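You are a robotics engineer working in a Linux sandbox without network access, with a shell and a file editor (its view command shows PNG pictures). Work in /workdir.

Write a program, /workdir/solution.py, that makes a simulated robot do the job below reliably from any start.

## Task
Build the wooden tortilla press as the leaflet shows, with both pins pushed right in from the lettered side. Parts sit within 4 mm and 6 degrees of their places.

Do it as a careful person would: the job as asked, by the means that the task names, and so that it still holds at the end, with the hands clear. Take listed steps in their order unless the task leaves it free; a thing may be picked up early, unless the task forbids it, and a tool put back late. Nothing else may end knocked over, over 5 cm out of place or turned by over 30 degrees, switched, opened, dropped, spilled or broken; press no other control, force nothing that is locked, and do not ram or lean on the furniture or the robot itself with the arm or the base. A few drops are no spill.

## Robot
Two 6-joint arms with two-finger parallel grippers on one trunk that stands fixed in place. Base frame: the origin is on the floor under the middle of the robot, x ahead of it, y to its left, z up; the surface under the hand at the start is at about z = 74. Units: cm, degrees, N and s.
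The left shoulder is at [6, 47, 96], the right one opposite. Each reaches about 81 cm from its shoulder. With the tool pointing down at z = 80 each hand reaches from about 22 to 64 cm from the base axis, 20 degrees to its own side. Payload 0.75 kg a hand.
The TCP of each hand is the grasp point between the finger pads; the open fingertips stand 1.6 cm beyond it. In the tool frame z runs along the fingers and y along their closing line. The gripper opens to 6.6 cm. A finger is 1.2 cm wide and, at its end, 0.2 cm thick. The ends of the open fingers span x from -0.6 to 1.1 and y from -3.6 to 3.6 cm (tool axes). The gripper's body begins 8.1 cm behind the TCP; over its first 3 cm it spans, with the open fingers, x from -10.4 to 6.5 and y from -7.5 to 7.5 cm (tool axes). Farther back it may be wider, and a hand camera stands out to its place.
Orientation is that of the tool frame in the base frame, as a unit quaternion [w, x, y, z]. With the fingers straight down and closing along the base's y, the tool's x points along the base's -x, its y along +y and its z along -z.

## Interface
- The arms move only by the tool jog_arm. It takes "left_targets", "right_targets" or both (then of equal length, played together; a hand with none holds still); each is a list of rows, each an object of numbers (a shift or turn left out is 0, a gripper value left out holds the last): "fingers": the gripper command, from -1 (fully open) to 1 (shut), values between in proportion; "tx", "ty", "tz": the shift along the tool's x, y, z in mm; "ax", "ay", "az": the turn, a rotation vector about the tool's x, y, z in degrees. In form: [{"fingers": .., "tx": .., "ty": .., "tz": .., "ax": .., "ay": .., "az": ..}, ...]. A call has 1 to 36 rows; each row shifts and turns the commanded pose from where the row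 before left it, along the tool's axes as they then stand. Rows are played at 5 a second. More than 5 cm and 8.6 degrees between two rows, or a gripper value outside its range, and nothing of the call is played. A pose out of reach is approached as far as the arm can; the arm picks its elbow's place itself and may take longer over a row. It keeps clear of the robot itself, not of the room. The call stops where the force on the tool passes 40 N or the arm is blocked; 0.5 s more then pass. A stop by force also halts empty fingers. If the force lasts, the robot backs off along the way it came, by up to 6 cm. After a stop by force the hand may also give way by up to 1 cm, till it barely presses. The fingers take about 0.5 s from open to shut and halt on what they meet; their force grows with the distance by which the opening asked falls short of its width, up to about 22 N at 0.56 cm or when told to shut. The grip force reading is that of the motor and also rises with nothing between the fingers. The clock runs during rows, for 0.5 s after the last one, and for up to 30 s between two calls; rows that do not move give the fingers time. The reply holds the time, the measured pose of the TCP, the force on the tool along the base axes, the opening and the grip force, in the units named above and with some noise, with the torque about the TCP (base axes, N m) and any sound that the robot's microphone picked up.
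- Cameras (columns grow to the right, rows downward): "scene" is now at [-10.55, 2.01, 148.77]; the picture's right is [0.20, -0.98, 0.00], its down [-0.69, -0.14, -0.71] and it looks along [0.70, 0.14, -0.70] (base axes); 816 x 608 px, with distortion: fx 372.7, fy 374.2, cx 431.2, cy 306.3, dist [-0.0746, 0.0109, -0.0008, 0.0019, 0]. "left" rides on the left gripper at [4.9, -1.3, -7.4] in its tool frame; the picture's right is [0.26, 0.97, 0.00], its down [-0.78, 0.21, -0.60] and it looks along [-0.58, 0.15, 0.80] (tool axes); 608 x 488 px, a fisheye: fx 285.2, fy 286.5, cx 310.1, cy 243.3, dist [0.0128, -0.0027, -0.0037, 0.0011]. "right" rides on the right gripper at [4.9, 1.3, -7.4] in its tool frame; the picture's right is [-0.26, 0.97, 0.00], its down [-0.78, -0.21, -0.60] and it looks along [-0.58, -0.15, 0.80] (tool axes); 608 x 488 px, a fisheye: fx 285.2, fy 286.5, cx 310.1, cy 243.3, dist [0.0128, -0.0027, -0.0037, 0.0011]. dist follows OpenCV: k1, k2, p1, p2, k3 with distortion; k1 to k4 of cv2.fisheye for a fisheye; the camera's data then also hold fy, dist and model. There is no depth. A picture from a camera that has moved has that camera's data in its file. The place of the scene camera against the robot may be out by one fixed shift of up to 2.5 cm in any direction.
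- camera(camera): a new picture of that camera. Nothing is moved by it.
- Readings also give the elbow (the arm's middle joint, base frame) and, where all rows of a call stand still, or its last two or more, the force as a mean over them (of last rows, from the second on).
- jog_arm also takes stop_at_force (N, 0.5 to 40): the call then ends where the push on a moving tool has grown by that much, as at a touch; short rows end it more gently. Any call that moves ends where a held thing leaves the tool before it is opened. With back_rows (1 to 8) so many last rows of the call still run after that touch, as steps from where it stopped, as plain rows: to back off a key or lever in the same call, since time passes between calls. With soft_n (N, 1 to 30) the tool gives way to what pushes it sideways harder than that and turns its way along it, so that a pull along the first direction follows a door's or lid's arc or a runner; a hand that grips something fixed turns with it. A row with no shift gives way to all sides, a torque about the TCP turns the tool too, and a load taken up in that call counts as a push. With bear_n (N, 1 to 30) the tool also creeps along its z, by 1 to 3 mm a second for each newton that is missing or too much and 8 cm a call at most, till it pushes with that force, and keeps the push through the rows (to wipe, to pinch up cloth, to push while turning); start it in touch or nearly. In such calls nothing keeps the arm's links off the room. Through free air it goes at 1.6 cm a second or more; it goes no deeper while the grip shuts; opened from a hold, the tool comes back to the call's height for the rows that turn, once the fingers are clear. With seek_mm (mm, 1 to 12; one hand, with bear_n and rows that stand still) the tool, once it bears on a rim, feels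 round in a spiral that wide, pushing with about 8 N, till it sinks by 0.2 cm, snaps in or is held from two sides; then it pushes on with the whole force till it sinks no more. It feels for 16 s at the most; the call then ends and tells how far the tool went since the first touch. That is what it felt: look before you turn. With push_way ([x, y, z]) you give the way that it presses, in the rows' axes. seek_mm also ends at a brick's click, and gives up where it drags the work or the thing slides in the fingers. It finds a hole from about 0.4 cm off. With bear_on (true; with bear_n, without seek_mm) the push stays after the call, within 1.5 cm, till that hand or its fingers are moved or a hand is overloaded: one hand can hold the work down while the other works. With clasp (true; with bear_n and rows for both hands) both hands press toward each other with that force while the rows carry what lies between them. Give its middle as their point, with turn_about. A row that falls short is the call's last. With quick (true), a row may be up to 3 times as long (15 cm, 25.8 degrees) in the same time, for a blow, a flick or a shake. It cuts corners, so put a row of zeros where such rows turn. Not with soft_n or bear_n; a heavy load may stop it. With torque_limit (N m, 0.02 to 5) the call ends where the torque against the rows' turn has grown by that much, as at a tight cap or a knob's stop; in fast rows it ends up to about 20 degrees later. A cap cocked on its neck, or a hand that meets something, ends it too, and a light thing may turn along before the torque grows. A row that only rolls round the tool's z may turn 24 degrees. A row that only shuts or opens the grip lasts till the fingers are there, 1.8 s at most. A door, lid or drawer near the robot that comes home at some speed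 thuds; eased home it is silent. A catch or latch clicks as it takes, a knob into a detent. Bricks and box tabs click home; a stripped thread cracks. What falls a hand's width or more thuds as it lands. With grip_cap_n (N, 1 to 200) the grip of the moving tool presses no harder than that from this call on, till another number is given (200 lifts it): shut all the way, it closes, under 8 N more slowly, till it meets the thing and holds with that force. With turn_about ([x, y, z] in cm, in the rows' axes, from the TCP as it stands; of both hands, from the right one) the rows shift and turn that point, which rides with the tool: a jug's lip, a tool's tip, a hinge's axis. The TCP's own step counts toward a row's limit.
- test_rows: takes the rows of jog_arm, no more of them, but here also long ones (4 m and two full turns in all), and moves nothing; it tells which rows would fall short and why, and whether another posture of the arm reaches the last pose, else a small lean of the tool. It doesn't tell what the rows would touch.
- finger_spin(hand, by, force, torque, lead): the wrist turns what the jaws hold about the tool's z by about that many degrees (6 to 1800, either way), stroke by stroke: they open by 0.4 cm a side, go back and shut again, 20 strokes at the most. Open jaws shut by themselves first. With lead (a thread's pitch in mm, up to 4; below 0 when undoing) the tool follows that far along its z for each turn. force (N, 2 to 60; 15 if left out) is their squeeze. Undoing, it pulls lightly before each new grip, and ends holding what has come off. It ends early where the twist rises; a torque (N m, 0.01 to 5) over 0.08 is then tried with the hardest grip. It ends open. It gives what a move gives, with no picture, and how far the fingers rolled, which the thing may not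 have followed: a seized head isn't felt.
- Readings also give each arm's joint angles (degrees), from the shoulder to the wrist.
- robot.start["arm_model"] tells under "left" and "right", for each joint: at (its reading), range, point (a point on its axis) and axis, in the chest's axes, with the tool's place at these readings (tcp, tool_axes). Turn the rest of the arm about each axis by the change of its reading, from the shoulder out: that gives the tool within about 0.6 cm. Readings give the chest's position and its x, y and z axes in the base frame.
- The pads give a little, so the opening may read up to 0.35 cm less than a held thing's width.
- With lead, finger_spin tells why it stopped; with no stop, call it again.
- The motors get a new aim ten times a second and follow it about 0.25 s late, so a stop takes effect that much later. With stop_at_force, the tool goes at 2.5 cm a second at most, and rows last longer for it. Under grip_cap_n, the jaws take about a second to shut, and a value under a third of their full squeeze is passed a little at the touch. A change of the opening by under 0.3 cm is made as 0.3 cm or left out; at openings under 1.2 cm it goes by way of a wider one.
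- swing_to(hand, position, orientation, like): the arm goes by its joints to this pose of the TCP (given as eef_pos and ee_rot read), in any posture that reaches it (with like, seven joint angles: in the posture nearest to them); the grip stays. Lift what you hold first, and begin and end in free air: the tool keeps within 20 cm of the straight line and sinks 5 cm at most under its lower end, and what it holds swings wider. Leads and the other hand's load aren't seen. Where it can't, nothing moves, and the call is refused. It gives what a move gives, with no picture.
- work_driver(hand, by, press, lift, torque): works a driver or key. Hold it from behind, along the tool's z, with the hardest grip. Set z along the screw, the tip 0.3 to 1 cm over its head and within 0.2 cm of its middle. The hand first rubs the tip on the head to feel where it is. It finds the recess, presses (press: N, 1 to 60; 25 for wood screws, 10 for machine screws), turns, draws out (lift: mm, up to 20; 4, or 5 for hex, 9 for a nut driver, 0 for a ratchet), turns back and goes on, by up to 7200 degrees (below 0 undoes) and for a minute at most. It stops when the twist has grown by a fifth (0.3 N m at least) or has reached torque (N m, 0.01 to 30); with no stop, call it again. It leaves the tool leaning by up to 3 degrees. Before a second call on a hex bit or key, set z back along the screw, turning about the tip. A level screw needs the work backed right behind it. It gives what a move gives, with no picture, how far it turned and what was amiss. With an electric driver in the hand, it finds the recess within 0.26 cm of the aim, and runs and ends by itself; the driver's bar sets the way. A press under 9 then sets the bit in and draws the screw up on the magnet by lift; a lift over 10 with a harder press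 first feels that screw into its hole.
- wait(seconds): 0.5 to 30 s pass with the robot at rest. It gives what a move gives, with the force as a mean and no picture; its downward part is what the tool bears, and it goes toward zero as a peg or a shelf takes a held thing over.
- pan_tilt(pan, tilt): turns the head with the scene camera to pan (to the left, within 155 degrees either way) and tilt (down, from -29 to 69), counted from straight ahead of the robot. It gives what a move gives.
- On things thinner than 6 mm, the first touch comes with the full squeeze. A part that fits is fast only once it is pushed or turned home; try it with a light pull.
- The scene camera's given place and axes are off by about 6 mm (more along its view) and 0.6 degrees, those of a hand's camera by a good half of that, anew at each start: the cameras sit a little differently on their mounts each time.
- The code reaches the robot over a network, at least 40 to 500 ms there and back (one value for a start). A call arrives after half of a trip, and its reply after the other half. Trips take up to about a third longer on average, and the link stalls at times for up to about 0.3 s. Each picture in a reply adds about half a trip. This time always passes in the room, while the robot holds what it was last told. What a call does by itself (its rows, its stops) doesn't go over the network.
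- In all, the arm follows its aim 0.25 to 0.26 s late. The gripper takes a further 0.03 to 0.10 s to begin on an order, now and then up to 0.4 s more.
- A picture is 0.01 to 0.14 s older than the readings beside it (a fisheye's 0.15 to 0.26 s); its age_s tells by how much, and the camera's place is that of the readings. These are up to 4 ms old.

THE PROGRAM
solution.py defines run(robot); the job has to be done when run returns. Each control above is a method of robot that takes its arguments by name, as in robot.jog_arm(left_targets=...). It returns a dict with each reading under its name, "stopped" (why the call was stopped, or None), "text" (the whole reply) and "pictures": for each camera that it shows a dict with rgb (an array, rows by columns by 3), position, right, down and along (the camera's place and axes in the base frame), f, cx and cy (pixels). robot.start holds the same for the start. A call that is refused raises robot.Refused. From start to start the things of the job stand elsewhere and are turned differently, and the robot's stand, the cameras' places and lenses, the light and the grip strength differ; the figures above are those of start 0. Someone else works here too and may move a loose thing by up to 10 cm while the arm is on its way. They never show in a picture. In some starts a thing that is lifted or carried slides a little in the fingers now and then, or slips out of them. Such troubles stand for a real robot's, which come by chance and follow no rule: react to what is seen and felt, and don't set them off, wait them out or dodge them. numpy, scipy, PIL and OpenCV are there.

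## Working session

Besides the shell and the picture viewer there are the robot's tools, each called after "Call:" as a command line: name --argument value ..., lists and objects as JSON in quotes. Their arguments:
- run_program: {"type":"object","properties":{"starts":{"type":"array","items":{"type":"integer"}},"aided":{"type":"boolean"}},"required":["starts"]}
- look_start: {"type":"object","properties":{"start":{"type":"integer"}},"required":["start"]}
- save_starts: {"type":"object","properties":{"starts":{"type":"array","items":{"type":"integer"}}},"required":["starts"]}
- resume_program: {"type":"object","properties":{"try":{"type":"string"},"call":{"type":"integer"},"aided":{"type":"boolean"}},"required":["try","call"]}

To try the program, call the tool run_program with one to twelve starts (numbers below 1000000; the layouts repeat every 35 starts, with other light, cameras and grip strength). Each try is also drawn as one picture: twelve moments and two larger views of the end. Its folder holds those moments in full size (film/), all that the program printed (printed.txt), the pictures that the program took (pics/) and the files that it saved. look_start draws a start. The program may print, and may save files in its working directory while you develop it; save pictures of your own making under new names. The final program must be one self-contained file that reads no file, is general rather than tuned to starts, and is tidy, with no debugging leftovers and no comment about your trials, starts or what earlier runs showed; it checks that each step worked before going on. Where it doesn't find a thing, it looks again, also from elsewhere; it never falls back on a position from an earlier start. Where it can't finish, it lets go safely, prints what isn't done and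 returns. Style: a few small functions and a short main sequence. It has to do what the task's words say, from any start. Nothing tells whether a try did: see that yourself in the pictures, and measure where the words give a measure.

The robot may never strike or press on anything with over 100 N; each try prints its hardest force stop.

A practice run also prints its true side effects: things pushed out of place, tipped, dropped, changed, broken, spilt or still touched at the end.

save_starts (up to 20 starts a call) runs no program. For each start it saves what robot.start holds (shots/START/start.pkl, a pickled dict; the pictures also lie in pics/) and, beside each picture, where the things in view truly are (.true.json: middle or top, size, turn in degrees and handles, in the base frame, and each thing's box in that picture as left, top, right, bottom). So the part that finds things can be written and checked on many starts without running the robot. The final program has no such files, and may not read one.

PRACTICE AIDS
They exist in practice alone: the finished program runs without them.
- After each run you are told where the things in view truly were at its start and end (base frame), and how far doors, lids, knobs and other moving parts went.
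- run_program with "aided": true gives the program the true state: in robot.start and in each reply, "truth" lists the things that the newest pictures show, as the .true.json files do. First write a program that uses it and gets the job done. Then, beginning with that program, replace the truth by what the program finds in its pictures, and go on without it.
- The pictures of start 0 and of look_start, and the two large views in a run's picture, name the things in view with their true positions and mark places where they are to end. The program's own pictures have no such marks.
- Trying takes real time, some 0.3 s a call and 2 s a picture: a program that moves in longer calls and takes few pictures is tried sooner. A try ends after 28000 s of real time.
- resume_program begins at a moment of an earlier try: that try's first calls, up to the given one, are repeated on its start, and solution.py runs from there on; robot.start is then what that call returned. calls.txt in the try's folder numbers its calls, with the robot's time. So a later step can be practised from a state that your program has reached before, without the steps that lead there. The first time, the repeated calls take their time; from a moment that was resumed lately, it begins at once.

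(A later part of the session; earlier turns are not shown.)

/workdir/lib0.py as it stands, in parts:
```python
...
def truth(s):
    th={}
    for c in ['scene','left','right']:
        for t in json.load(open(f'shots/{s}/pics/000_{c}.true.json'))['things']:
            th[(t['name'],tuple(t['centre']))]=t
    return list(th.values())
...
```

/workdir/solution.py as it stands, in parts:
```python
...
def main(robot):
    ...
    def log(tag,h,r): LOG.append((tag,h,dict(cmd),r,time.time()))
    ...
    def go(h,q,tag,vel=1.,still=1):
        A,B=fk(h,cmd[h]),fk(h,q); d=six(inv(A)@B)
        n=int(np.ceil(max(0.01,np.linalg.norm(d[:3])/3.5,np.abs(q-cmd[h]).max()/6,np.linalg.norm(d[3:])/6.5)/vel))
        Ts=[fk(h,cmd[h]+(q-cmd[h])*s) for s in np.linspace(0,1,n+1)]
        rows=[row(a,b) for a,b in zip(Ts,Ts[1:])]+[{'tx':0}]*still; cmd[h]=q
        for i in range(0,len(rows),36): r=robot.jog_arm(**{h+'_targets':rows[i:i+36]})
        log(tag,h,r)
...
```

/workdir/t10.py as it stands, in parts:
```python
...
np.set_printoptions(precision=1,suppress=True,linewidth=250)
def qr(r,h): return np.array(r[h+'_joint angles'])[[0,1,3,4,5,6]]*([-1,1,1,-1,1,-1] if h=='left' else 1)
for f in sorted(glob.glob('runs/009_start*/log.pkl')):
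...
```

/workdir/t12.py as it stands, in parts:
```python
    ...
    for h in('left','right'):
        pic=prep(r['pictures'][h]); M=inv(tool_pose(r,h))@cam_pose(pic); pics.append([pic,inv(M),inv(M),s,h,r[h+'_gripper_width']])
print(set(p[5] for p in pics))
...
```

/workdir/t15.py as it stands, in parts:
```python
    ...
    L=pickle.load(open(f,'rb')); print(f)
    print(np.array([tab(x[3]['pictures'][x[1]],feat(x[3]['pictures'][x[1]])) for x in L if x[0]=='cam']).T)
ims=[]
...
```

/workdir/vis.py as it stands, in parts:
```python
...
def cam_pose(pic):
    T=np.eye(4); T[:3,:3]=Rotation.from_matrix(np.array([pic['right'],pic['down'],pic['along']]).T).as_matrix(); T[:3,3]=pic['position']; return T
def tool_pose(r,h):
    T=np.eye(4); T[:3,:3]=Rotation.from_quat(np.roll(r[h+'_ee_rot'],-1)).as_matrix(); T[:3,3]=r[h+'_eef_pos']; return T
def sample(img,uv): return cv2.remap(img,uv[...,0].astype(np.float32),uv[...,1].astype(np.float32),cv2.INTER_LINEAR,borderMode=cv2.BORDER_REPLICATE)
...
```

View /workdir/v/a.png

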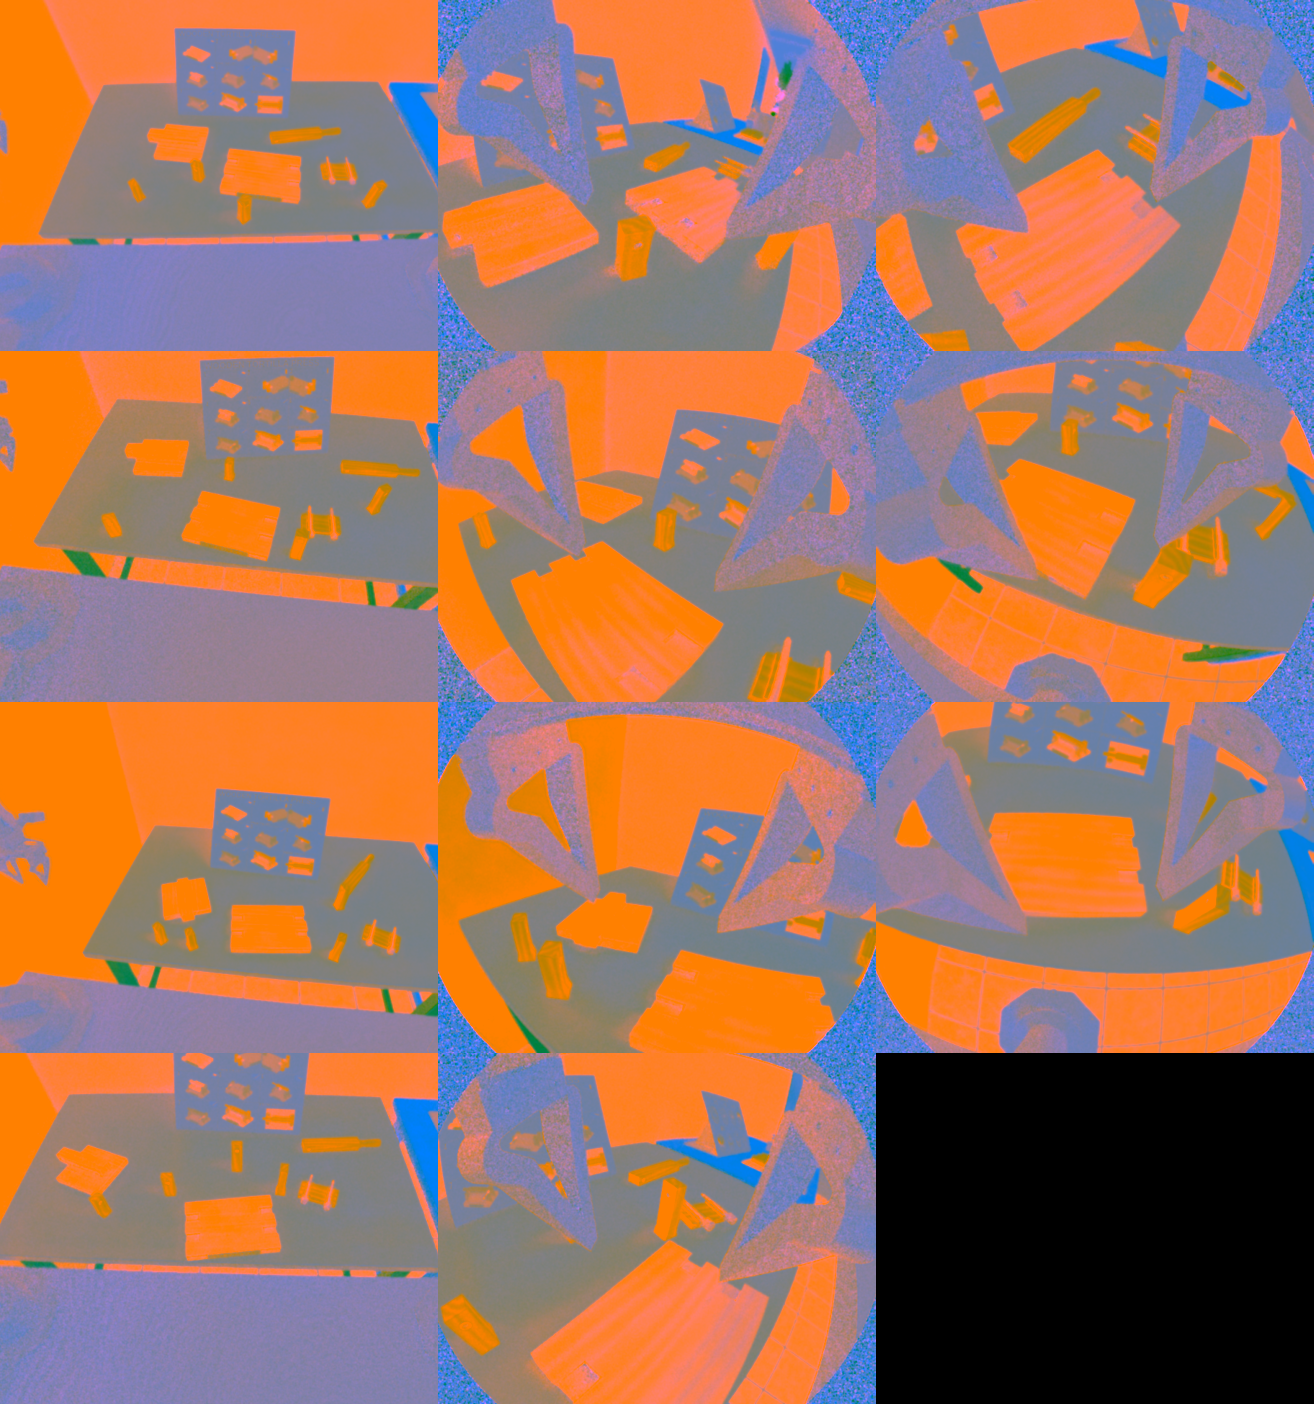

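```bash
mkdir -p /workdir/src; cd /workdir/src; cat > a_geom.py <<'E'
"""Builds the wooden tortilla press: posts, plate, pin, lever, pin.

The parts are found by their colours and outlines, and a Kalman filter keeps their places
together with the errors of the arms and cameras. Units are cm and degrees; a pose is a
4 x 4 matrix, and most functions also take stacks of poses.
"""
import cv2
import numpy as np
from numpy.linalg import inv, norm
from scipy.spatial.transform import Rotation

TABLE = 74.0
OPEN = 6.6


class Trouble(Exception):
    """A step did not go as planned."""


# ---------------------------------------------------------------- poses

def unit(v):
    return v / (norm(v, axis=-1, keepdims=True) + 1e-12)


def pose(at=(0, 0, 0), turn=(0, 0, 0)):
    at, turn = np.broadcast_arrays(np.array(at, float), np.array(turn, float))
    T = np.zeros(at.shape[:-1] + (4, 4))
    turned = Rotation.from_rotvec(turn.reshape(-1, 3).copy(), degrees=True)
    T[..., :3, :3] = turned.as_matrix().reshape(at.shape + (3,))
    T[..., :3, 3], T[..., 3, 3] = at, 1
    return T


def pose6(v):
    return pose(v[..., :3], v[..., 3:])


def six(T):
    """Shift and rotation vector of a pose."""
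    turn = Rotation.from_matrix(T[..., :3, :3].reshape(-1, 3, 3)).as_rotvec(degrees=True)
    return np.concatenate([T[..., :3, 3], turn.reshape(T.shape[:-2] + (3,))], -1)


def about(axis, degrees):
    return pose(turn=np.multiply.outer(degrees, np.eye(3)["xyz".index(axis)]))


def on_table(x, y, yaw):
    return pose(np.stack(np.broadcast_arrays(x, y, TABLE), -1)) @ about("z", yaw)


def heading(T):
    return np.degrees(np.arctan2(T[..., 1, 0], T[..., 0, 0]))


def put(T, points):
    return np.asarray(points, float) @ np.swapaxes(T[..., :3, :3], -1, -2) + T[..., None, :3, 3]


def between(A, B):
    """Poses along the straight way from A to B."""
    step = six(inv(A) @ B)
    count = int(max(norm(step[:3]), norm(step[3:]) / 5)) + 1
    return A @ pose6(np.outer(np.arange(1, count + 1) / count, step))


def grid(*axes):
    return np.stack(np.meshgrid(*axes, indexing="ij"), -1).reshape(-1, len(axes))


# ---------------------------------------------------------------- shapes

def loft(x0, x1, near, far=None):
    """A convex piece between two (y, z) sections."""
    return np.array([[(x0, *p) for p in near], [(x1, *p) for p in (near if far is None else far)]], float)


def box(x0, x1, y0, y1, z0, z1):
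    return loft(x0, x1, [(y0, z0), (y1, z0), (y1, z1), (y0, z1)])


def disc(radius, z=0.0, corners=20):
    angle = np.arange(corners) * 2 * np.pi / corners
    return np.c_[radius * np.cos(angle), z + radius * np.sin(angle)]


def bore(x, z, half_width):
    """The two rims of a pin hole."""
    return [(np.array([(x + a, s * half_width, b) for a, b in disc(0.69, z, 16)]), np.array([0.0, s, 0]))
            for s in (-1, 1)]


class Shape:
    """A solid of convex pieces, with points spread along its edges."""
    SHARP, ROUND, RIM = range(3)

    def __init__(self, tone, pieces, rims=(), bevel=0.0, step=0.35):
        self.tone, self.bevel = tone, bevel
        self.pieces = [p.reshape(-1, 3) for p in pieces]
        self.corners = np.vstack(self.pieces)
        self.middle = (self.corners.min(0) + self.corners.max(0)) / 2
        self.planes = np.tile([0, 0, 0, -1.0], (len(pieces), max(p.shape[1] for p in pieces) + 2, 1))
        edges = [(a, b, out, out, self.RIM) for rim, out in rims for a, b in zip(rim, np.roll(rim, -1, 0))]
        for planes, (A, B) in zip(self.planes, pieces):
            n, A2, B2 = len(A), np.roll(A, -1, 0), np.roll(B, -1, 0)
            caps = [np.cross(C[1] - C[0], C[2] - C[0]) for C in (A, B)]
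            out, on = unit(np.vstack([np.cross(A2 - A, B - A), *caps])), np.vstack([A, A[0], B[0]])
            out *= np.sign(((on - (A + B).mean(0) / 2) * out).sum(1))[:, None]
            planes[:n + 2] = np.c_[out, -(out * on).sum(1)]
            for i in range(n):
                edges += [(A[i], A2[i], out[i], out[n], self.SHARP), (B[i], B2[i], out[i], out[n + 1], self.SHARP),
                          (A[i], B[i], out[(i - 1) % n], out[i], self.ROUND if n > 8 else self.SHARP)]
        self.spread_points(edges, step)

    def spread_points(self, edges, step):
        """Samples the edges and drops the seams between pieces."""
        counts = [max(1, round(norm(e[1] - e[0]) / step)) for e in edges]
        a, b, face1, face2, kind = (np.repeat(v, counts, 0) for v in map(np.array, zip(*edges)))
        points = a + (b - a) * np.concatenate([(np.arange(c) + 0.5) / c for c in counts])[:, None]
        along = unit(b - a)
        fill = np.mean([self.inside(points + 0.02 * (np.cos(t) * face1 + np.sin(t) * np.cross(along, face1)))
                        for t in (np.arange(24) + 0.5) * np.pi / 12], 0)
        keep = (kind == self.RIM) | np.where(kind == self.ROUND, fill < 0.55, (abs(fill - 0.5) > 0.1) & (fill < 0.9))
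        self.points, self.along, self.face1, self.face2, self.kind, self.hollow = (
            v[keep] for v in (points, along, face1, face2, kind, fill > 0.55))

    def inside(self, points):
        return ((self.planes[..., :3] @ points.T + self.planes[..., 3:]).max(1) < 0).any(0)

    def hides(self, eye, points, shrink=0.02):
        """Which points lie behind the solid, seen from the eye."""
        rate = self.planes[..., :3] @ (points - eye).T
        rate = np.where(abs(rate) < 1e-9, 1e-9, rate)
        t = -(self.planes[..., :3] @ eye + self.planes[..., 3] + shrink)[..., None] / rate
        return (np.where(rate < 0, t, 0).max(1).clip(0) < np.where(rate > 0, t, 1).min(1).clip(None, 1)).any(0)

    def seen(self, eye):
        """The edge points that the eye sees: places, directions, outward ways, and which are on the contour."""
        ray = unit(eye - self.points)
        lit1, lit2 = (self.face1 * ray).sum(1), (self.face2 * ray).sum(1)
        sharp, contour = self.kind == self.SHARP, (lit1 * lit2 < 0) & ~self.hollow
        ok = np.where(self.kind == self.ROUND, contour, np.maximum(lit1, lit2) > 0.12) | self.hollow & sharp
        ok[ok] = ~self.hides(eye, self.points[ok])
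        corner = (self.face1 + self.face2) / (1 + (self.face1 * self.face2).sum(1))[:, None]
        out = unit(np.cross(self.along, ray))
        out *= np.where((corner * out).sum(1) < 0, -1, 1)[:, None]
        rounding = (np.where(contour[:, None], out, unit(corner)) - corner) * (sharp & ~self.hollow)[:, None]
        return (self.points + self.bevel * rounding)[ok], self.along[ok], out[ok], contour[ok]


def base_shape():
    pieces = [box(-12, 12, -8.5, 8.5, 0, 1.2), box(-8.2, 8.2, -8.5, 8.5, 1.2, 2.8)]
    for x0, x1 in (-12, -8.2), (8.2, 12):
        pieces.append(loft(x0, x1, [(-1.45, 1.2), (1.45, 1.2), (1.95, 2.8), (-1.95, 2.8)]))
        pieces += [loft(x0, x1, [(s * 4.85, 1.2), (s * 8.5, 1.2), (s * 8.5, 2.8), (s * 4.35, 2.8)]) for s in (-1, 1)]
    return Shape("dark", pieces)


def post_shape(height):
    foot = loft(-1.6, 1.6, [(-1.6, 0), (1.6, 0), (1.1, 1.6), (-1.1, 1.6)])
    return Shape("light", [foot, box(-1.6, 1.6, -1.1, 1.1, 1.6, height)], bore(0, height - 2, 1.1), 0.04, 0.25)


def finger_shape(opening, whole=True):
    """The fingers as the hand's camera sees them, in the tool frame."""
    sections = [(1.58, -0.11, 0.89, 0.09), (-2, -0.73, 1.83, 0.92), (-4, -1.2, 2.6, 3.6), (-8, -2, 2.6, 3.6)]
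    pieces = []
    for s in -1, 1:
        rings = [[(x, s * (opening / 2 + y), z) for x, y in ((x0, 0), (x1, 0), (x1, thick), (x0, thick))]
                 for z, x0, x1, thick in sections[:4 if whole else 2]]
        pieces += [np.array(pair) for pair in zip(rings, rings[1:])]
    return Shape("black", pieces, step=2 if whole else 0.2)


SHAPES = {
    "base": base_shape(),
    "short post": post_shape(7.3),
    "tall post": post_shape(10.1),
    "plate": Shape("dark", [box(-8, 8, -8, 8, 0, 2.2), box(-11.4, 6, -1.95, 1.95, 2.2, 5.2)],
                   bore(-9.8, 3.7, 1.95), 0.12),
    "lever": Shape("light", [box(-5.8, 12.95, -1.95, 1.95, 0, 2.6), loft(-12.95, -5.8, disc(1.14, 1.3))],
                   bore(11.35, 1.3, 1.95), 0.03),
    "pin": Shape("dark", [loft(-2.3, -2.05, disc(0.85), disc(1.1)), loft(-2.05, 0, disc(1.1)),
                          loft(0, 8.3, disc(0.6)), loft(8.3, 9, disc(0.6), disc(0.28))], (), 0.03, 0.25),
    "pin rest": Shape("light", [box(-5.5, 5.5, -3, 3, 0, 1.6)]),
    "leaflet": Shape("paper", [np.array([[(x, y, z) for x, z in ((0, 0), (0.3, 0), (13.7, 26.5), (13.4, 26.5))]
                                         for y in (-21, 21)], float)], step=1),
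}
E
cat > b_vision.py <<'E'


# ---------------------------------------------------------------- pictures

def sample(image, pixels):
    flat = pixels.reshape(-1, pixels.shape[-2], 2).astype(np.float32)
    values = cv2.remap(image, flat, None, cv2.INTER_LINEAR, borderMode=cv2.BORDER_REPLICATE)
    return values.reshape(pixels.shape[:-1] + image.shape[2:])


def step_up(x):
    return 0.5 + 0.5 * np.tanh(x)


class Picture:
    """A picture with its lens, and maps of the tones that the things have against the table's colour."""

    def __init__(self, data, table_colour=None):
        self.data, self.size = data, np.array(data["rgb"].shape[1::-1])
        self.pose = pose(data["position"])
        self.pose[:3, :3] = Rotation.from_matrix(np.c_[data["right"], data["down"], data["along"]]).as_matrix()
        rgb = cv2.GaussianBlur(data["rgb"].astype(np.float32), (0, 0), 0.6)
        self.colours = rgb @ np.float32([[1 / 3, 2, 0], [1 / 3, -2, 2], [1 / 3, 0, -2]])
        logs = np.log(cv2.GaussianBlur(rgb, (0, 0), 0.6) + 4) @ np.float32([[1, 0, 0], [-1, 1, 1], [0, -1, 0]])
        self.table_colour = self.find_table_colour(logs) if table_colour is None else table_colour
        red, yellow, bright = np.moveaxis(logs - self.table_colour, -1, 0)
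        wood, dark = step_up((red + yellow - 0.24) / 0.08), step_up((red - yellow - 0.06) / 0.06)
        grey = (1 - wood) * step_up((red + yellow + 0.3) / 0.04) * step_up((bright + 0.9) / 0.1)
        paper = step_up((-red - yellow - 0.08) / 0.03)
        self.tones = {"dark": wood * dark, "light": wood * (1 - dark), "paper": grey * paper,
                      "table": grey * (1 - paper), "black": (1 - wood) * step_up((-bright - 1.1) / 0.2)}

    def find_table_colour(self, logs):
        points = put(inv(self.pose), grid(np.arange(36, 64), np.arange(-35, 45), [TABLE]))
        values = sample(logs, self.pixels(points[self.shows(points)]))
        return np.median(values[values[:, 2] > np.percentile(values[:, 2], 65)], 0)

    def pixels(self, points):
        """Where points (camera frame) lie in the picture."""
        k, (x, y, z) = self.data["dist"], np.moveaxis(points, -1, 0)
        if self.data["model"] == "fisheye":
            r = np.hypot(x, y) + 1e-9
            angle = np.arctan2(r, z)
            scale = angle * np.polyval([*k[3::-1], 1], angle ** 2) / r
            u, v = x * scale, y * scale
        else:
            x, y = x / z, y / z
            r2 = x * x + y * y
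            scale = np.polyval([k[4], k[1], k[0], 1], r2) + 2 * (k[2] * y + k[3] * x)
            u, v = x * scale + k[3] * r2, y * scale + k[2] * r2
        return np.stack([u * self.data["f"] + self.data["cx"], v * self.data["fy"] + self.data["cy"]], -1)

    def shows(self, points, others=()):
        """Which points are in the picture and not behind the other (shape, pose) pairs."""
        pixels = self.pixels(points)
        ok = ((pixels > 4) & (pixels < self.size - 5)).all(-1) & (points[..., 2] > 0.5 * norm(points, axis=-1))
        for shape, T in others:
            ok[ok] = ~shape.hides(inv(T)[:3, 3], put(inv(T), points[ok]), -0.1)
        return ok

    def outline(self, shape, T, others):
        """The visible edge points of a shape at T: pixels, normals, and pixels moved per cm and degree."""
        points, along, _, contour = shape.seen(inv(T)[:3, 3])
        ok = self.shows(put(T, points), others) & (contour | (shape.tone != "black"))
        points, along = points[ok], along[ok]
        pixels = self.pixels(put(T, points))
        rates = np.stack([self.pixels(put(T, points + 1e-3 * e)) - pixels for e in np.eye(3)], -1) / 1e-3
        normals = unit(np.einsum("nij,nj->ni", rates, along))[:, ::-1] * (1, -1)
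        shift = np.einsum("ni,nij->nj", normals, rates)
        return pixels, normals, np.c_[shift, np.radians(np.cross(points, shift))]

    def edges_near(self, pixels, normals, reach):
        """Offsets and strengths of the colour steps along each normal."""
        steps = np.arange(-reach - 1, reach + 1.01, 0.5)
        line, side = pixels[:, None] + steps[:, None] * normals[:, None], normals[:, None, ::-1] * (1.2, -1.2)
        colours = sum(sample(self.colours, line + s * side) for s in (-1, 0, 1)) / 3
        slope = norm(colours[:, 2:] - colours[:, :-2], axis=2)
        a, b, c = slope[:, :-2], slope[:, 1:-1], slope[:, 2:]
        strength = np.clip(b / (0.15 * colours[:, 2:-2, 0] + 4) - 0.15, 0, 1) ** 1.5
        return steps[2:-2] + 0.25 * np.clip((a - c) / (a - 2 * b + c - 1e-6), -1, 1), strength * (b > a) * (b >= c)

    def contrast(self, shape, poses, others=(), band=4.0):
        """For poses near the first one: how well the shape's tone ends at its contour (1 at best)."""
        eye = inv(poses[0])[:3, 3]
        points, _, out, contour = shape.seen(eye)
        out = out * band / self.data["f"] * norm(points - eye, axis=1)[:, None]
        ok = contour & self.shows(put(poses[0], points), others)
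        ok[ok] = ~shape.hides(eye, (eye + 3 * (points + out - eye))[ok])
        ok = np.flatnonzero(ok)[::ok.sum() // 70 + 1]
        if len(ok) < 6:
            return np.zeros(len(poses))
        inner, outer = (sample(self.tones[shape.tone], self.pixels(put(poses, (points + s * out)[ok])))
                        for s in (-1, 1))
        return (inner - outer).mean(1)


def snap(picture, shape, T, prior, others, error, spreads):
    """Draws a shape's edges onto the picture's. Gives the score, the error of T and its covariance."""
    weight = inv(prior)
    for spread in spreads:
        pixels, normals, rates = picture.outline(shape, T @ pose6(error), others)
        if len(pixels) < 15:
            return 0.0, error, prior
        offsets, strengths = picture.edges_near(pixels, normals, int(2.5 * spread + 1))
        step = np.zeros(6)
        for _ in range(5):
            misses = offsets - (rates @ step)[:, None]
            shares = strengths * np.exp(-0.5 * (misses / spread) ** 2)
            shares /= shares.sum(1, keepdims=True) + 0.05
            information = rates.T @ (rates * shares.sum(1)[:, None]) / (2 * spread ** 2) + weight
            pull = rates.T @ (shares * misses).sum(1) / (2 * spread ** 2) - weight @ (error + step)
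            step += np.linalg.solve(information, pull)
        error = six(pose6(error) @ pose6(step))
    return shares.sum(1).mean() - 0.002 * error @ weight @ error, error, inv(information)


def fit(picture, shape, T, prior, others=()):
    """The best match of a shape that is expected at T (camera frame) with this covariance."""
    rates = picture.outline(shape, T, others)[2]
    doubt = np.sqrt(np.einsum("ni,ij,nj->", rates, prior, rates) / max(len(rates), 1))
    seeds = np.zeros((1, 6))
    if doubt > 3.5:
        random, root = np.random.default_rng(0), np.linalg.cholesky(prior).T
        for scale, band, keep in (1.2, 6, 40), (0.3, 4, 20), (0.1, 3, 4):
            draws = seeds[random.integers(len(seeds), size=1500)] + scale * random.normal(size=(1500, 6)) @ root
            scores = picture.contrast(shape, T @ pose6(np.vstack([np.zeros(6), draws])), others, band)[1:]
            seeds = draws[np.argsort(0.003 * ((draws @ inv(root)) ** 2).sum(1) - scores)[:keep]]
        seeds = np.vstack([np.zeros(6), seeds])
    tries = [snap(picture, shape, T, prior, others, seed, spreads) for i, seed in enumerate(seeds)
             for spreads in ((2.5, 1.5, 1), (6, 4, 2.5, 1.5, 1))[:2 if i < 2 else 1]]
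    return snap(picture, shape, T, prior, others, max(tries, key=lambda t: t[0])[1], (1, 0.8))
E
cat > c_world.py <<'E'


# ---------------------------------------------------------------- what is where

class Belief:
    """A Kalman filter over small errors, six numbers to a block."""

    def __init__(self):
        self.x, self.P = np.zeros(0), np.zeros((0, 0))

    def block(self, sigma):
        self.x, self.P = np.pad(self.x, (0, 6)), np.pad(self.P, (0, 6))
        block = slice(len(self.x) - 6, len(self.x))
        self.loosen(block, sigma)
        return block

    def loosen(self, block, sigma):
        self.P[block, block] += np.diag(np.square(sigma))

    def reset(self, block, sigma):
        self.x[block] = self.P[block] = self.P[:, block] = 0
        self.loosen(block, sigma)

    def expect(self, pose_of):
        """A pose that depends on the state, its Jacobian and its covariance."""
        T = pose_of(self.x)
        J = six(inv(T) @ pose_of(self.x + 1e-3 * np.eye(len(self.x)))).T / 1e-3
        return T, J, J @ self.P @ J.T + np.diag(np.square([0.02] * 3 + [0.1] * 3))

    def learn(self, J, prior, error, covariance):
        gain = self.P @ J.T @ inv(prior)
        self.x += gain @ error
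        self.P += gain @ (covariance - prior) @ gain.T


def lying(shift, turn):
    """The doubt about a thing that rests on a level surface."""
    return np.array([shift, shift, 0.03, 0.15, 0.15, turn])


class Thing:
    """A thing that is on the table, on another thing or in a hand."""

    def __init__(self, belief, kind):
        self.belief, self.kind, self.shape = belief, kind, SHAPES[kind]
        self.block = belief.block(np.zeros(6))
        self.carrier = self.anchor = self.pivot = None

    def settle(self, T, sigma, carrier=None, pivot=None):
        """Takes the thing to be at T; its doubt is about the pivot, in the carrier's axes."""
        self.carrier, self.anchor = carrier, T if carrier is None else inv(carrier.pose()) @ T
        self.pivot = pose(self.anchor[:3, 3] if pivot is None else pivot)
        self.belief.reset(self.block, sigma)

    def loosen(self, sigma):
        self.belief.loosen(self.block, sigma)

    def pose(self, x=None):
        x = self.belief.x if x is None else x
        T = self.pivot @ pose6(x[..., self.block]) @ inv(self.pivot) @ self.anchor
        return T if self.carrier is None else self.carrier.pose(x) @ T


class View:
    """A picture in which things can be measured; eye_of gives the camera's pose for a state."""

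    def __init__(self, world, picture, eye_of, screens=()):
        self.world, self.picture, self.eye_of, self.screens = world, picture, eye_of, list(screens)
        dbg.view(self)  #D

    def eye(self):
        return self.eye_of(self.world.belief.x)

    def others(self, *without):
        to_eye = inv(self.eye())
        return self.screens + [(t.shape, to_eye @ t.pose()) for t in self.world.known() if t not in without]

    def share_seen(self, thing):
        T = inv(self.eye()) @ thing.pose()
        return self.picture.shows(put(T, thing.shape.seen(inv(T)[:3, 3])[0]), self.others(thing)).mean()

    def measure(self, thing, enough=0.7):
        """Fits the thing near where it is expected, and learns from the fit if it is good."""
        belief = self.world.belief
        T, J, prior = belief.expect(lambda x: inv(self.eye_of(x)) @ thing.pose(x))
        score, error, covariance = fit(self.picture, thing.shape, T, prior, self.others(thing))
        dbg.fitted(self, thing, T, error, covariance, score, enough)  #D
        if score >= enough:
            belief.learn(J, prior, error, covariance)
        return score >= enough


class Relief:
    """A height map of what stands on the table, widened by a margin."""
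    CELL, CORNER, CELLS = 0.25, np.array([0, -90]), (440, 720)

    def __init__(self, things, margin):
        pieces = [put(t.pose(), piece) for t in things for piece in t.shape.pieces if t.kind != "leaflet"]
        pieces += [put(t.pose(), box(0.5 * z - 0.5, 20, -21, 21, 0, z).reshape(-1, 3))
                   for t in things if t.kind == "leaflet" for z in np.arange(1.5, 28, 1.5)]
        pieces.append(box(0, 18.5, -89, 89, 0, 83).reshape(-1, 3))
        self.map = np.full(self.CELLS, TABLE, np.float32)
        for piece in sorted(pieces, key=lambda p: p[:, 2].max()):
            hull = cv2.convexHull(np.int32((piece[:, :2] - self.CORNER) / self.CELL)[:, ::-1].copy())
            cv2.fillConvexPoly(self.map, hull, piece[:, 2].max() + margin / 2)
        size = 2 * round(margin / self.CELL) + 1
        self.map = cv2.dilate(self.map, cv2.getStructuringElement(cv2.MORPH_ELLIPSE, (size, size)))

    def height(self, points):
        cells = np.clip(np.int32((points[..., :2] - self.CORNER) / self.CELL), 0, np.subtract(self.CELLS, 1))
        return self.map[cells[..., 0], cells[..., 1]]

    def gap(self, poses, points):
        """How far the lowest of the points stays above the map, for each pose."""
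        points = put(poses, points)
        return (points[..., 2] - self.height(points)).min(-1)
E
cat > d_arm.py <<'E'


# ---------------------------------------------------------------- arms

UPPER, FORE, HAND, BEND = 30.6, 30.0, 20.0, 11.23
DOWN = about("y", 180)


def forward(side, q):
    """The tool's pose for waist, shoulder, elbow, roll, pitch and spin."""
    T = pose((6, 47 * side, 96))
    for length, axis, angle in zip((0, 0, UPPER, FORE, 0, HAND), "zyyzyz", np.moveaxis(q, -1, 0)):
        T = T @ pose((0, 0, length)) @ about(axis, angle)
    return T


def backward(side, T):
    """The joints for a tool pose; the elbow is straight where the pose is out of reach."""
    x, y, z = np.moveaxis(T[..., :3, 3] - HAND * T[..., :3, 2] - (6, 47 * side, 96), -1, 0)
    elbow = np.arccos(np.clip((x * x + y * y + z * z - UPPER ** 2 - FORE ** 2) / (2 * UPPER * FORE), -1, 1))
    shoulder = np.arctan2(np.hypot(x, y), z) - np.arctan2(FORE * np.sin(elbow), UPPER + FORE * np.cos(elbow))
    waist, shoulder, elbow = np.degrees([np.arctan2(y, x), shoulder, elbow])
    R = about("y", -shoulder - elbow) @ about("z", -waist) @ T
    wrist = [np.arctan2(R[..., 1, 2], R[..., 0, 2]), np.arccos(R[..., 2, 2].clip(-1, 1)),
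             np.arctan2(R[..., 2, 1], -R[..., 2, 0])]
    return np.stack([waist, shoulder, elbow, *np.degrees(wrist)], -1)


def strain(q):
    """A cost that grows toward the ends of the joints' ranges and is infinite beyond them."""
    room = np.stack([q[..., 2] - 14, 150 - q[..., 2], 80 - q[..., 1], 110 - abs(q[..., 3]),
                     q[..., 4] - 12, 118 - q[..., 4], 168 - abs(q[..., 5])], -1)
    return np.where(room.min(-1) > 0, (np.clip(1 - room / 22, 0, 1) ** 2).sum(-1), np.inf)


def hand_points(opening):
    """Points on the outside of the gripper, in the tool frame."""
    fingers = [(x, s * (opening / 2 + y), z) for s in (-1, 1) for z in np.linspace(1.6, -8, 9)
               for x in (0.17 * z - 0.4, 0.4, 1.3 - 0.25 * max(z, -5)) for y in (0, min(1.1 - 0.55 * z, 3.8))]
    body = grid(np.linspace(-10.4, 6.5, 9), np.linspace(-7.5, 7.5, 8), [-8.1])
    back = grid([-10.4, -2, 6.5], [-7.5, -2.5, 2.5, 7.5], [-11.1, -14])
    return np.vstack([fingers, body, back])


class Arm:
    """One arm with its camera. Poses are the true ones, as far as the filter knows them."""
    SLACK = np.array([0.12, 0.12, 0.12, 0.35, 0.35, 0.35])

    def __init__(self, world, name):
        self.world, self.robot, self.belief, self.name = world, world.robot, world.belief, name
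        self.side = 1 if name == "left" else -1
        self.offsets = self.belief.block([1, 0.8, 0.85, 2.4, 1.7, 2.2])
        self.slack = self.belief.block(self.SLACK)
        self.drift, self.bias, self.load = np.zeros(6), np.zeros((2, 6)), None
        self.read(self.robot.start)
        self.aim = self.q - self.lag(self.q)
        self.find_mount(Picture(self.robot.start["pictures"][name]))

    def read(self, reply):
        q = np.array(reply[self.name + "_joint angles"])[[0, 1, 3, 4, 5, 6]]
        q = q * [-self.side, 1, 1, -self.side, 1, -self.side] + [0, BEND, -BEND, 0, 0, 0]
        places = forward(self.side, q + np.vstack([np.zeros(6), 0.1 * np.eye(6)]))[:, :3, 3]
        J = (places[1:] - places[0]).T / 0.1
        self.q = q + J.T @ np.linalg.solve(J @ J.T + 0.2 * np.eye(3), reply[self.name + "_eef_pos"] - places[0])
        self.opening = reply[self.name + "_gripper_width"]

    def find_mount(self, picture):
        """Finds the camera's place on the gripper from the fingertips in a picture."""
        self.table_colour = picture.table_colour
        T = inv(picture.pose) @ forward(self.side, self.q)
        prior = np.diag(np.square([0.3, 0.3, 0.4, 0.05, 0.05, 0.05]))
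        score, error, _ = fit(picture, finger_shape(self.opening, False), T, prior)
        dbg.log(self.name, "mount", score, error)  #D
        self.mount = inv(T @ pose(error[:3] * (score > 0.7)))

    def pose(self, x=None):
        x = self.belief.x if x is None else x
        return forward(self.side, self.q + x[..., self.offsets]) @ pose6(x[..., self.slack])

    def joints(self, T):
        """The readings at which the tool is at T."""
        return backward(self.side, T @ inv(pose6(self.belief.x[self.slack]))) - self.belief.x[self.offsets]

    def look(self):
        picture = Picture(dbg.truth(self.robot.camera(camera=self.name))["pictures"][self.name], self.table_colour)
        self.belief.reset(self.slack, self.SLACK)
        screens = [(finger_shape(self.opening), inv(self.mount))]
        return View(self.world, picture, lambda x: self.pose(x) @ self.mount, screens)

    def lag(self, q):
        """Reading less command of each joint: friction and sag, for the way in which it last went."""
        upper, fore = np.sin(np.radians([q[1], q[1] + q[2]]))
        rising = [-0.12, -0.1 + 0.36 * upper + 0.22 * fore, 0.15, -0.15, -0.17, -0.1] + self.bias[1]
        falling = [0.13, 0.22 + 1.44 * upper + 0.96 * fore, 0.68, 0.12, 0.27, 0.1] + self.bias[0]
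        return falling + (rising - falling) * (self.drift + 1) / 2

    def play(self, rows):
        for start in range(0, len(rows), 36):
            reply = self.robot.jog_arm(**{self.name + "_targets": rows[start:start + 36]})
            self.read(reply)
            dbg.moved(self, reply)  #D
            if reply["stopped"]:
                self.drift[:] = 0
                self.aim = self.q - self.lag(self.q)
                raise Trouble(f"the {self.name} arm was stopped: {reply['stopped']}")

    def follow(self, way, speed, free=True):
        """Goes through these joint readings, at most speed cm a row, and makes up for the joints' lag."""
        way = np.vstack([self.q, way])
        tools = forward(self.side, way)
        steps = six(inv(tools[:-1]) @ tools[1:])
        lengths = np.maximum(norm(steps[:, :3], axis=1), abs(np.diff(way, axis=0)).max(1) / 2) + 1e-6
        marks = np.r_[0, np.cumsum(lengths)]
        ramp = np.arange(1, int(marks[-1] / speed + 0.7 * min(marks[-1], 4)) + 2)
        pace = np.cumsum(np.minimum(np.minimum(ramp, ramp[::-1]), 3))
        rows, last = [], self.q
        for q in np.array([np.interp(pace / pace[-1] * marks[-1], marks, joint) for joint in way.T]).T:
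            self.drift = np.clip(self.drift + (q - last) / 0.08, -1, 1)
            last, before, self.aim = q, forward(self.side, self.aim), q - self.lag(q)
            step = six(inv(before) @ forward(self.side, self.aim))
            parts = int(max(norm(step[:3]) / 4.8, norm(step[3:]) / 8.3)) + 1
            stops = before @ pose6(np.outer(np.arange(parts + 1) / parts, step))
            rows += [dict(zip(("tx", "ty", "tz", "ax", "ay", "az"), map(float, row * (10, 10, 10, 1, 1, 1))))
                     for row in six(inv(stops[:-1]) @ stops[1:])]
        self.play(rows + [{"tx": 0.0}])
        if free:
            self.bias += np.array([self.drift == -1, self.drift == 1]) * 0.4 * np.clip(self.q - last, -1, 1)

    def slide(self, T, speed=1.0, free=True):
        """A straight move."""
        self.follow(self.joints(between(self.pose(), T)), speed, free)

    def reach(self, T, within=0.12, point=(0, 0, 0), tries=5):
        """A straight move, repeated till a point of the tool is this near its place."""
        for _ in range(tries):
            self.slide(T)
            miss = norm(put(T, [point]) - put(self.pose(), [point]))
            dbg.log("    reach", miss)  #D
            if miss < within:
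                return

    def hull(self):
        """Points on the gripper and on what it holds."""
        points = hand_points(self.opening)
        if self.load is None:
            return points
        shape = self.load.shape
        return np.vstack([points, put(inv(self.pose()) @ self.load.pose(), [*shape.points[::6], *shape.corners])])

    def travel(self, T):
        """Goes up, over whatever stands in the way, and down to T."""
        here, hull, relief = self.pose(), self.hull(), self.world.relief(1.5, self.load)
        for level in max(here[2, 3], T[2, 3]) + np.arange(0, 22, 2):
            up, down = (self.joints(between(P, pose((0, 0, level - P[2, 3])) @ P)) for P in (here, T))
            across = np.linspace(up[-1], down[-1], 40)
            across[:, 2] = across[:, 2].clip(12)
            if relief.gap(forward(self.side, across + self.belief.x[self.offsets]), hull).min() > 1:
                break
        way = np.vstack([up, across, down[::-1], self.joints(T)])
        way[:, 2] = way[:, 2].clip(12)
        self.follow(way, 3.5 if self.load is None else 2.5)

    def grip(self, opening):
        self.play([{"fingers": float(np.clip(1 - 2 * opening / OPEN, -1, 1))}, {"tx": 0.0}])

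    def park(self):
        T = pose((30, 55 * self.side, 105)) @ DOWN
        if norm(self.pose()[:3, 3] - T[:3, 3]) > 4:
            self.travel(T)
E
```

```text
(no output)
```

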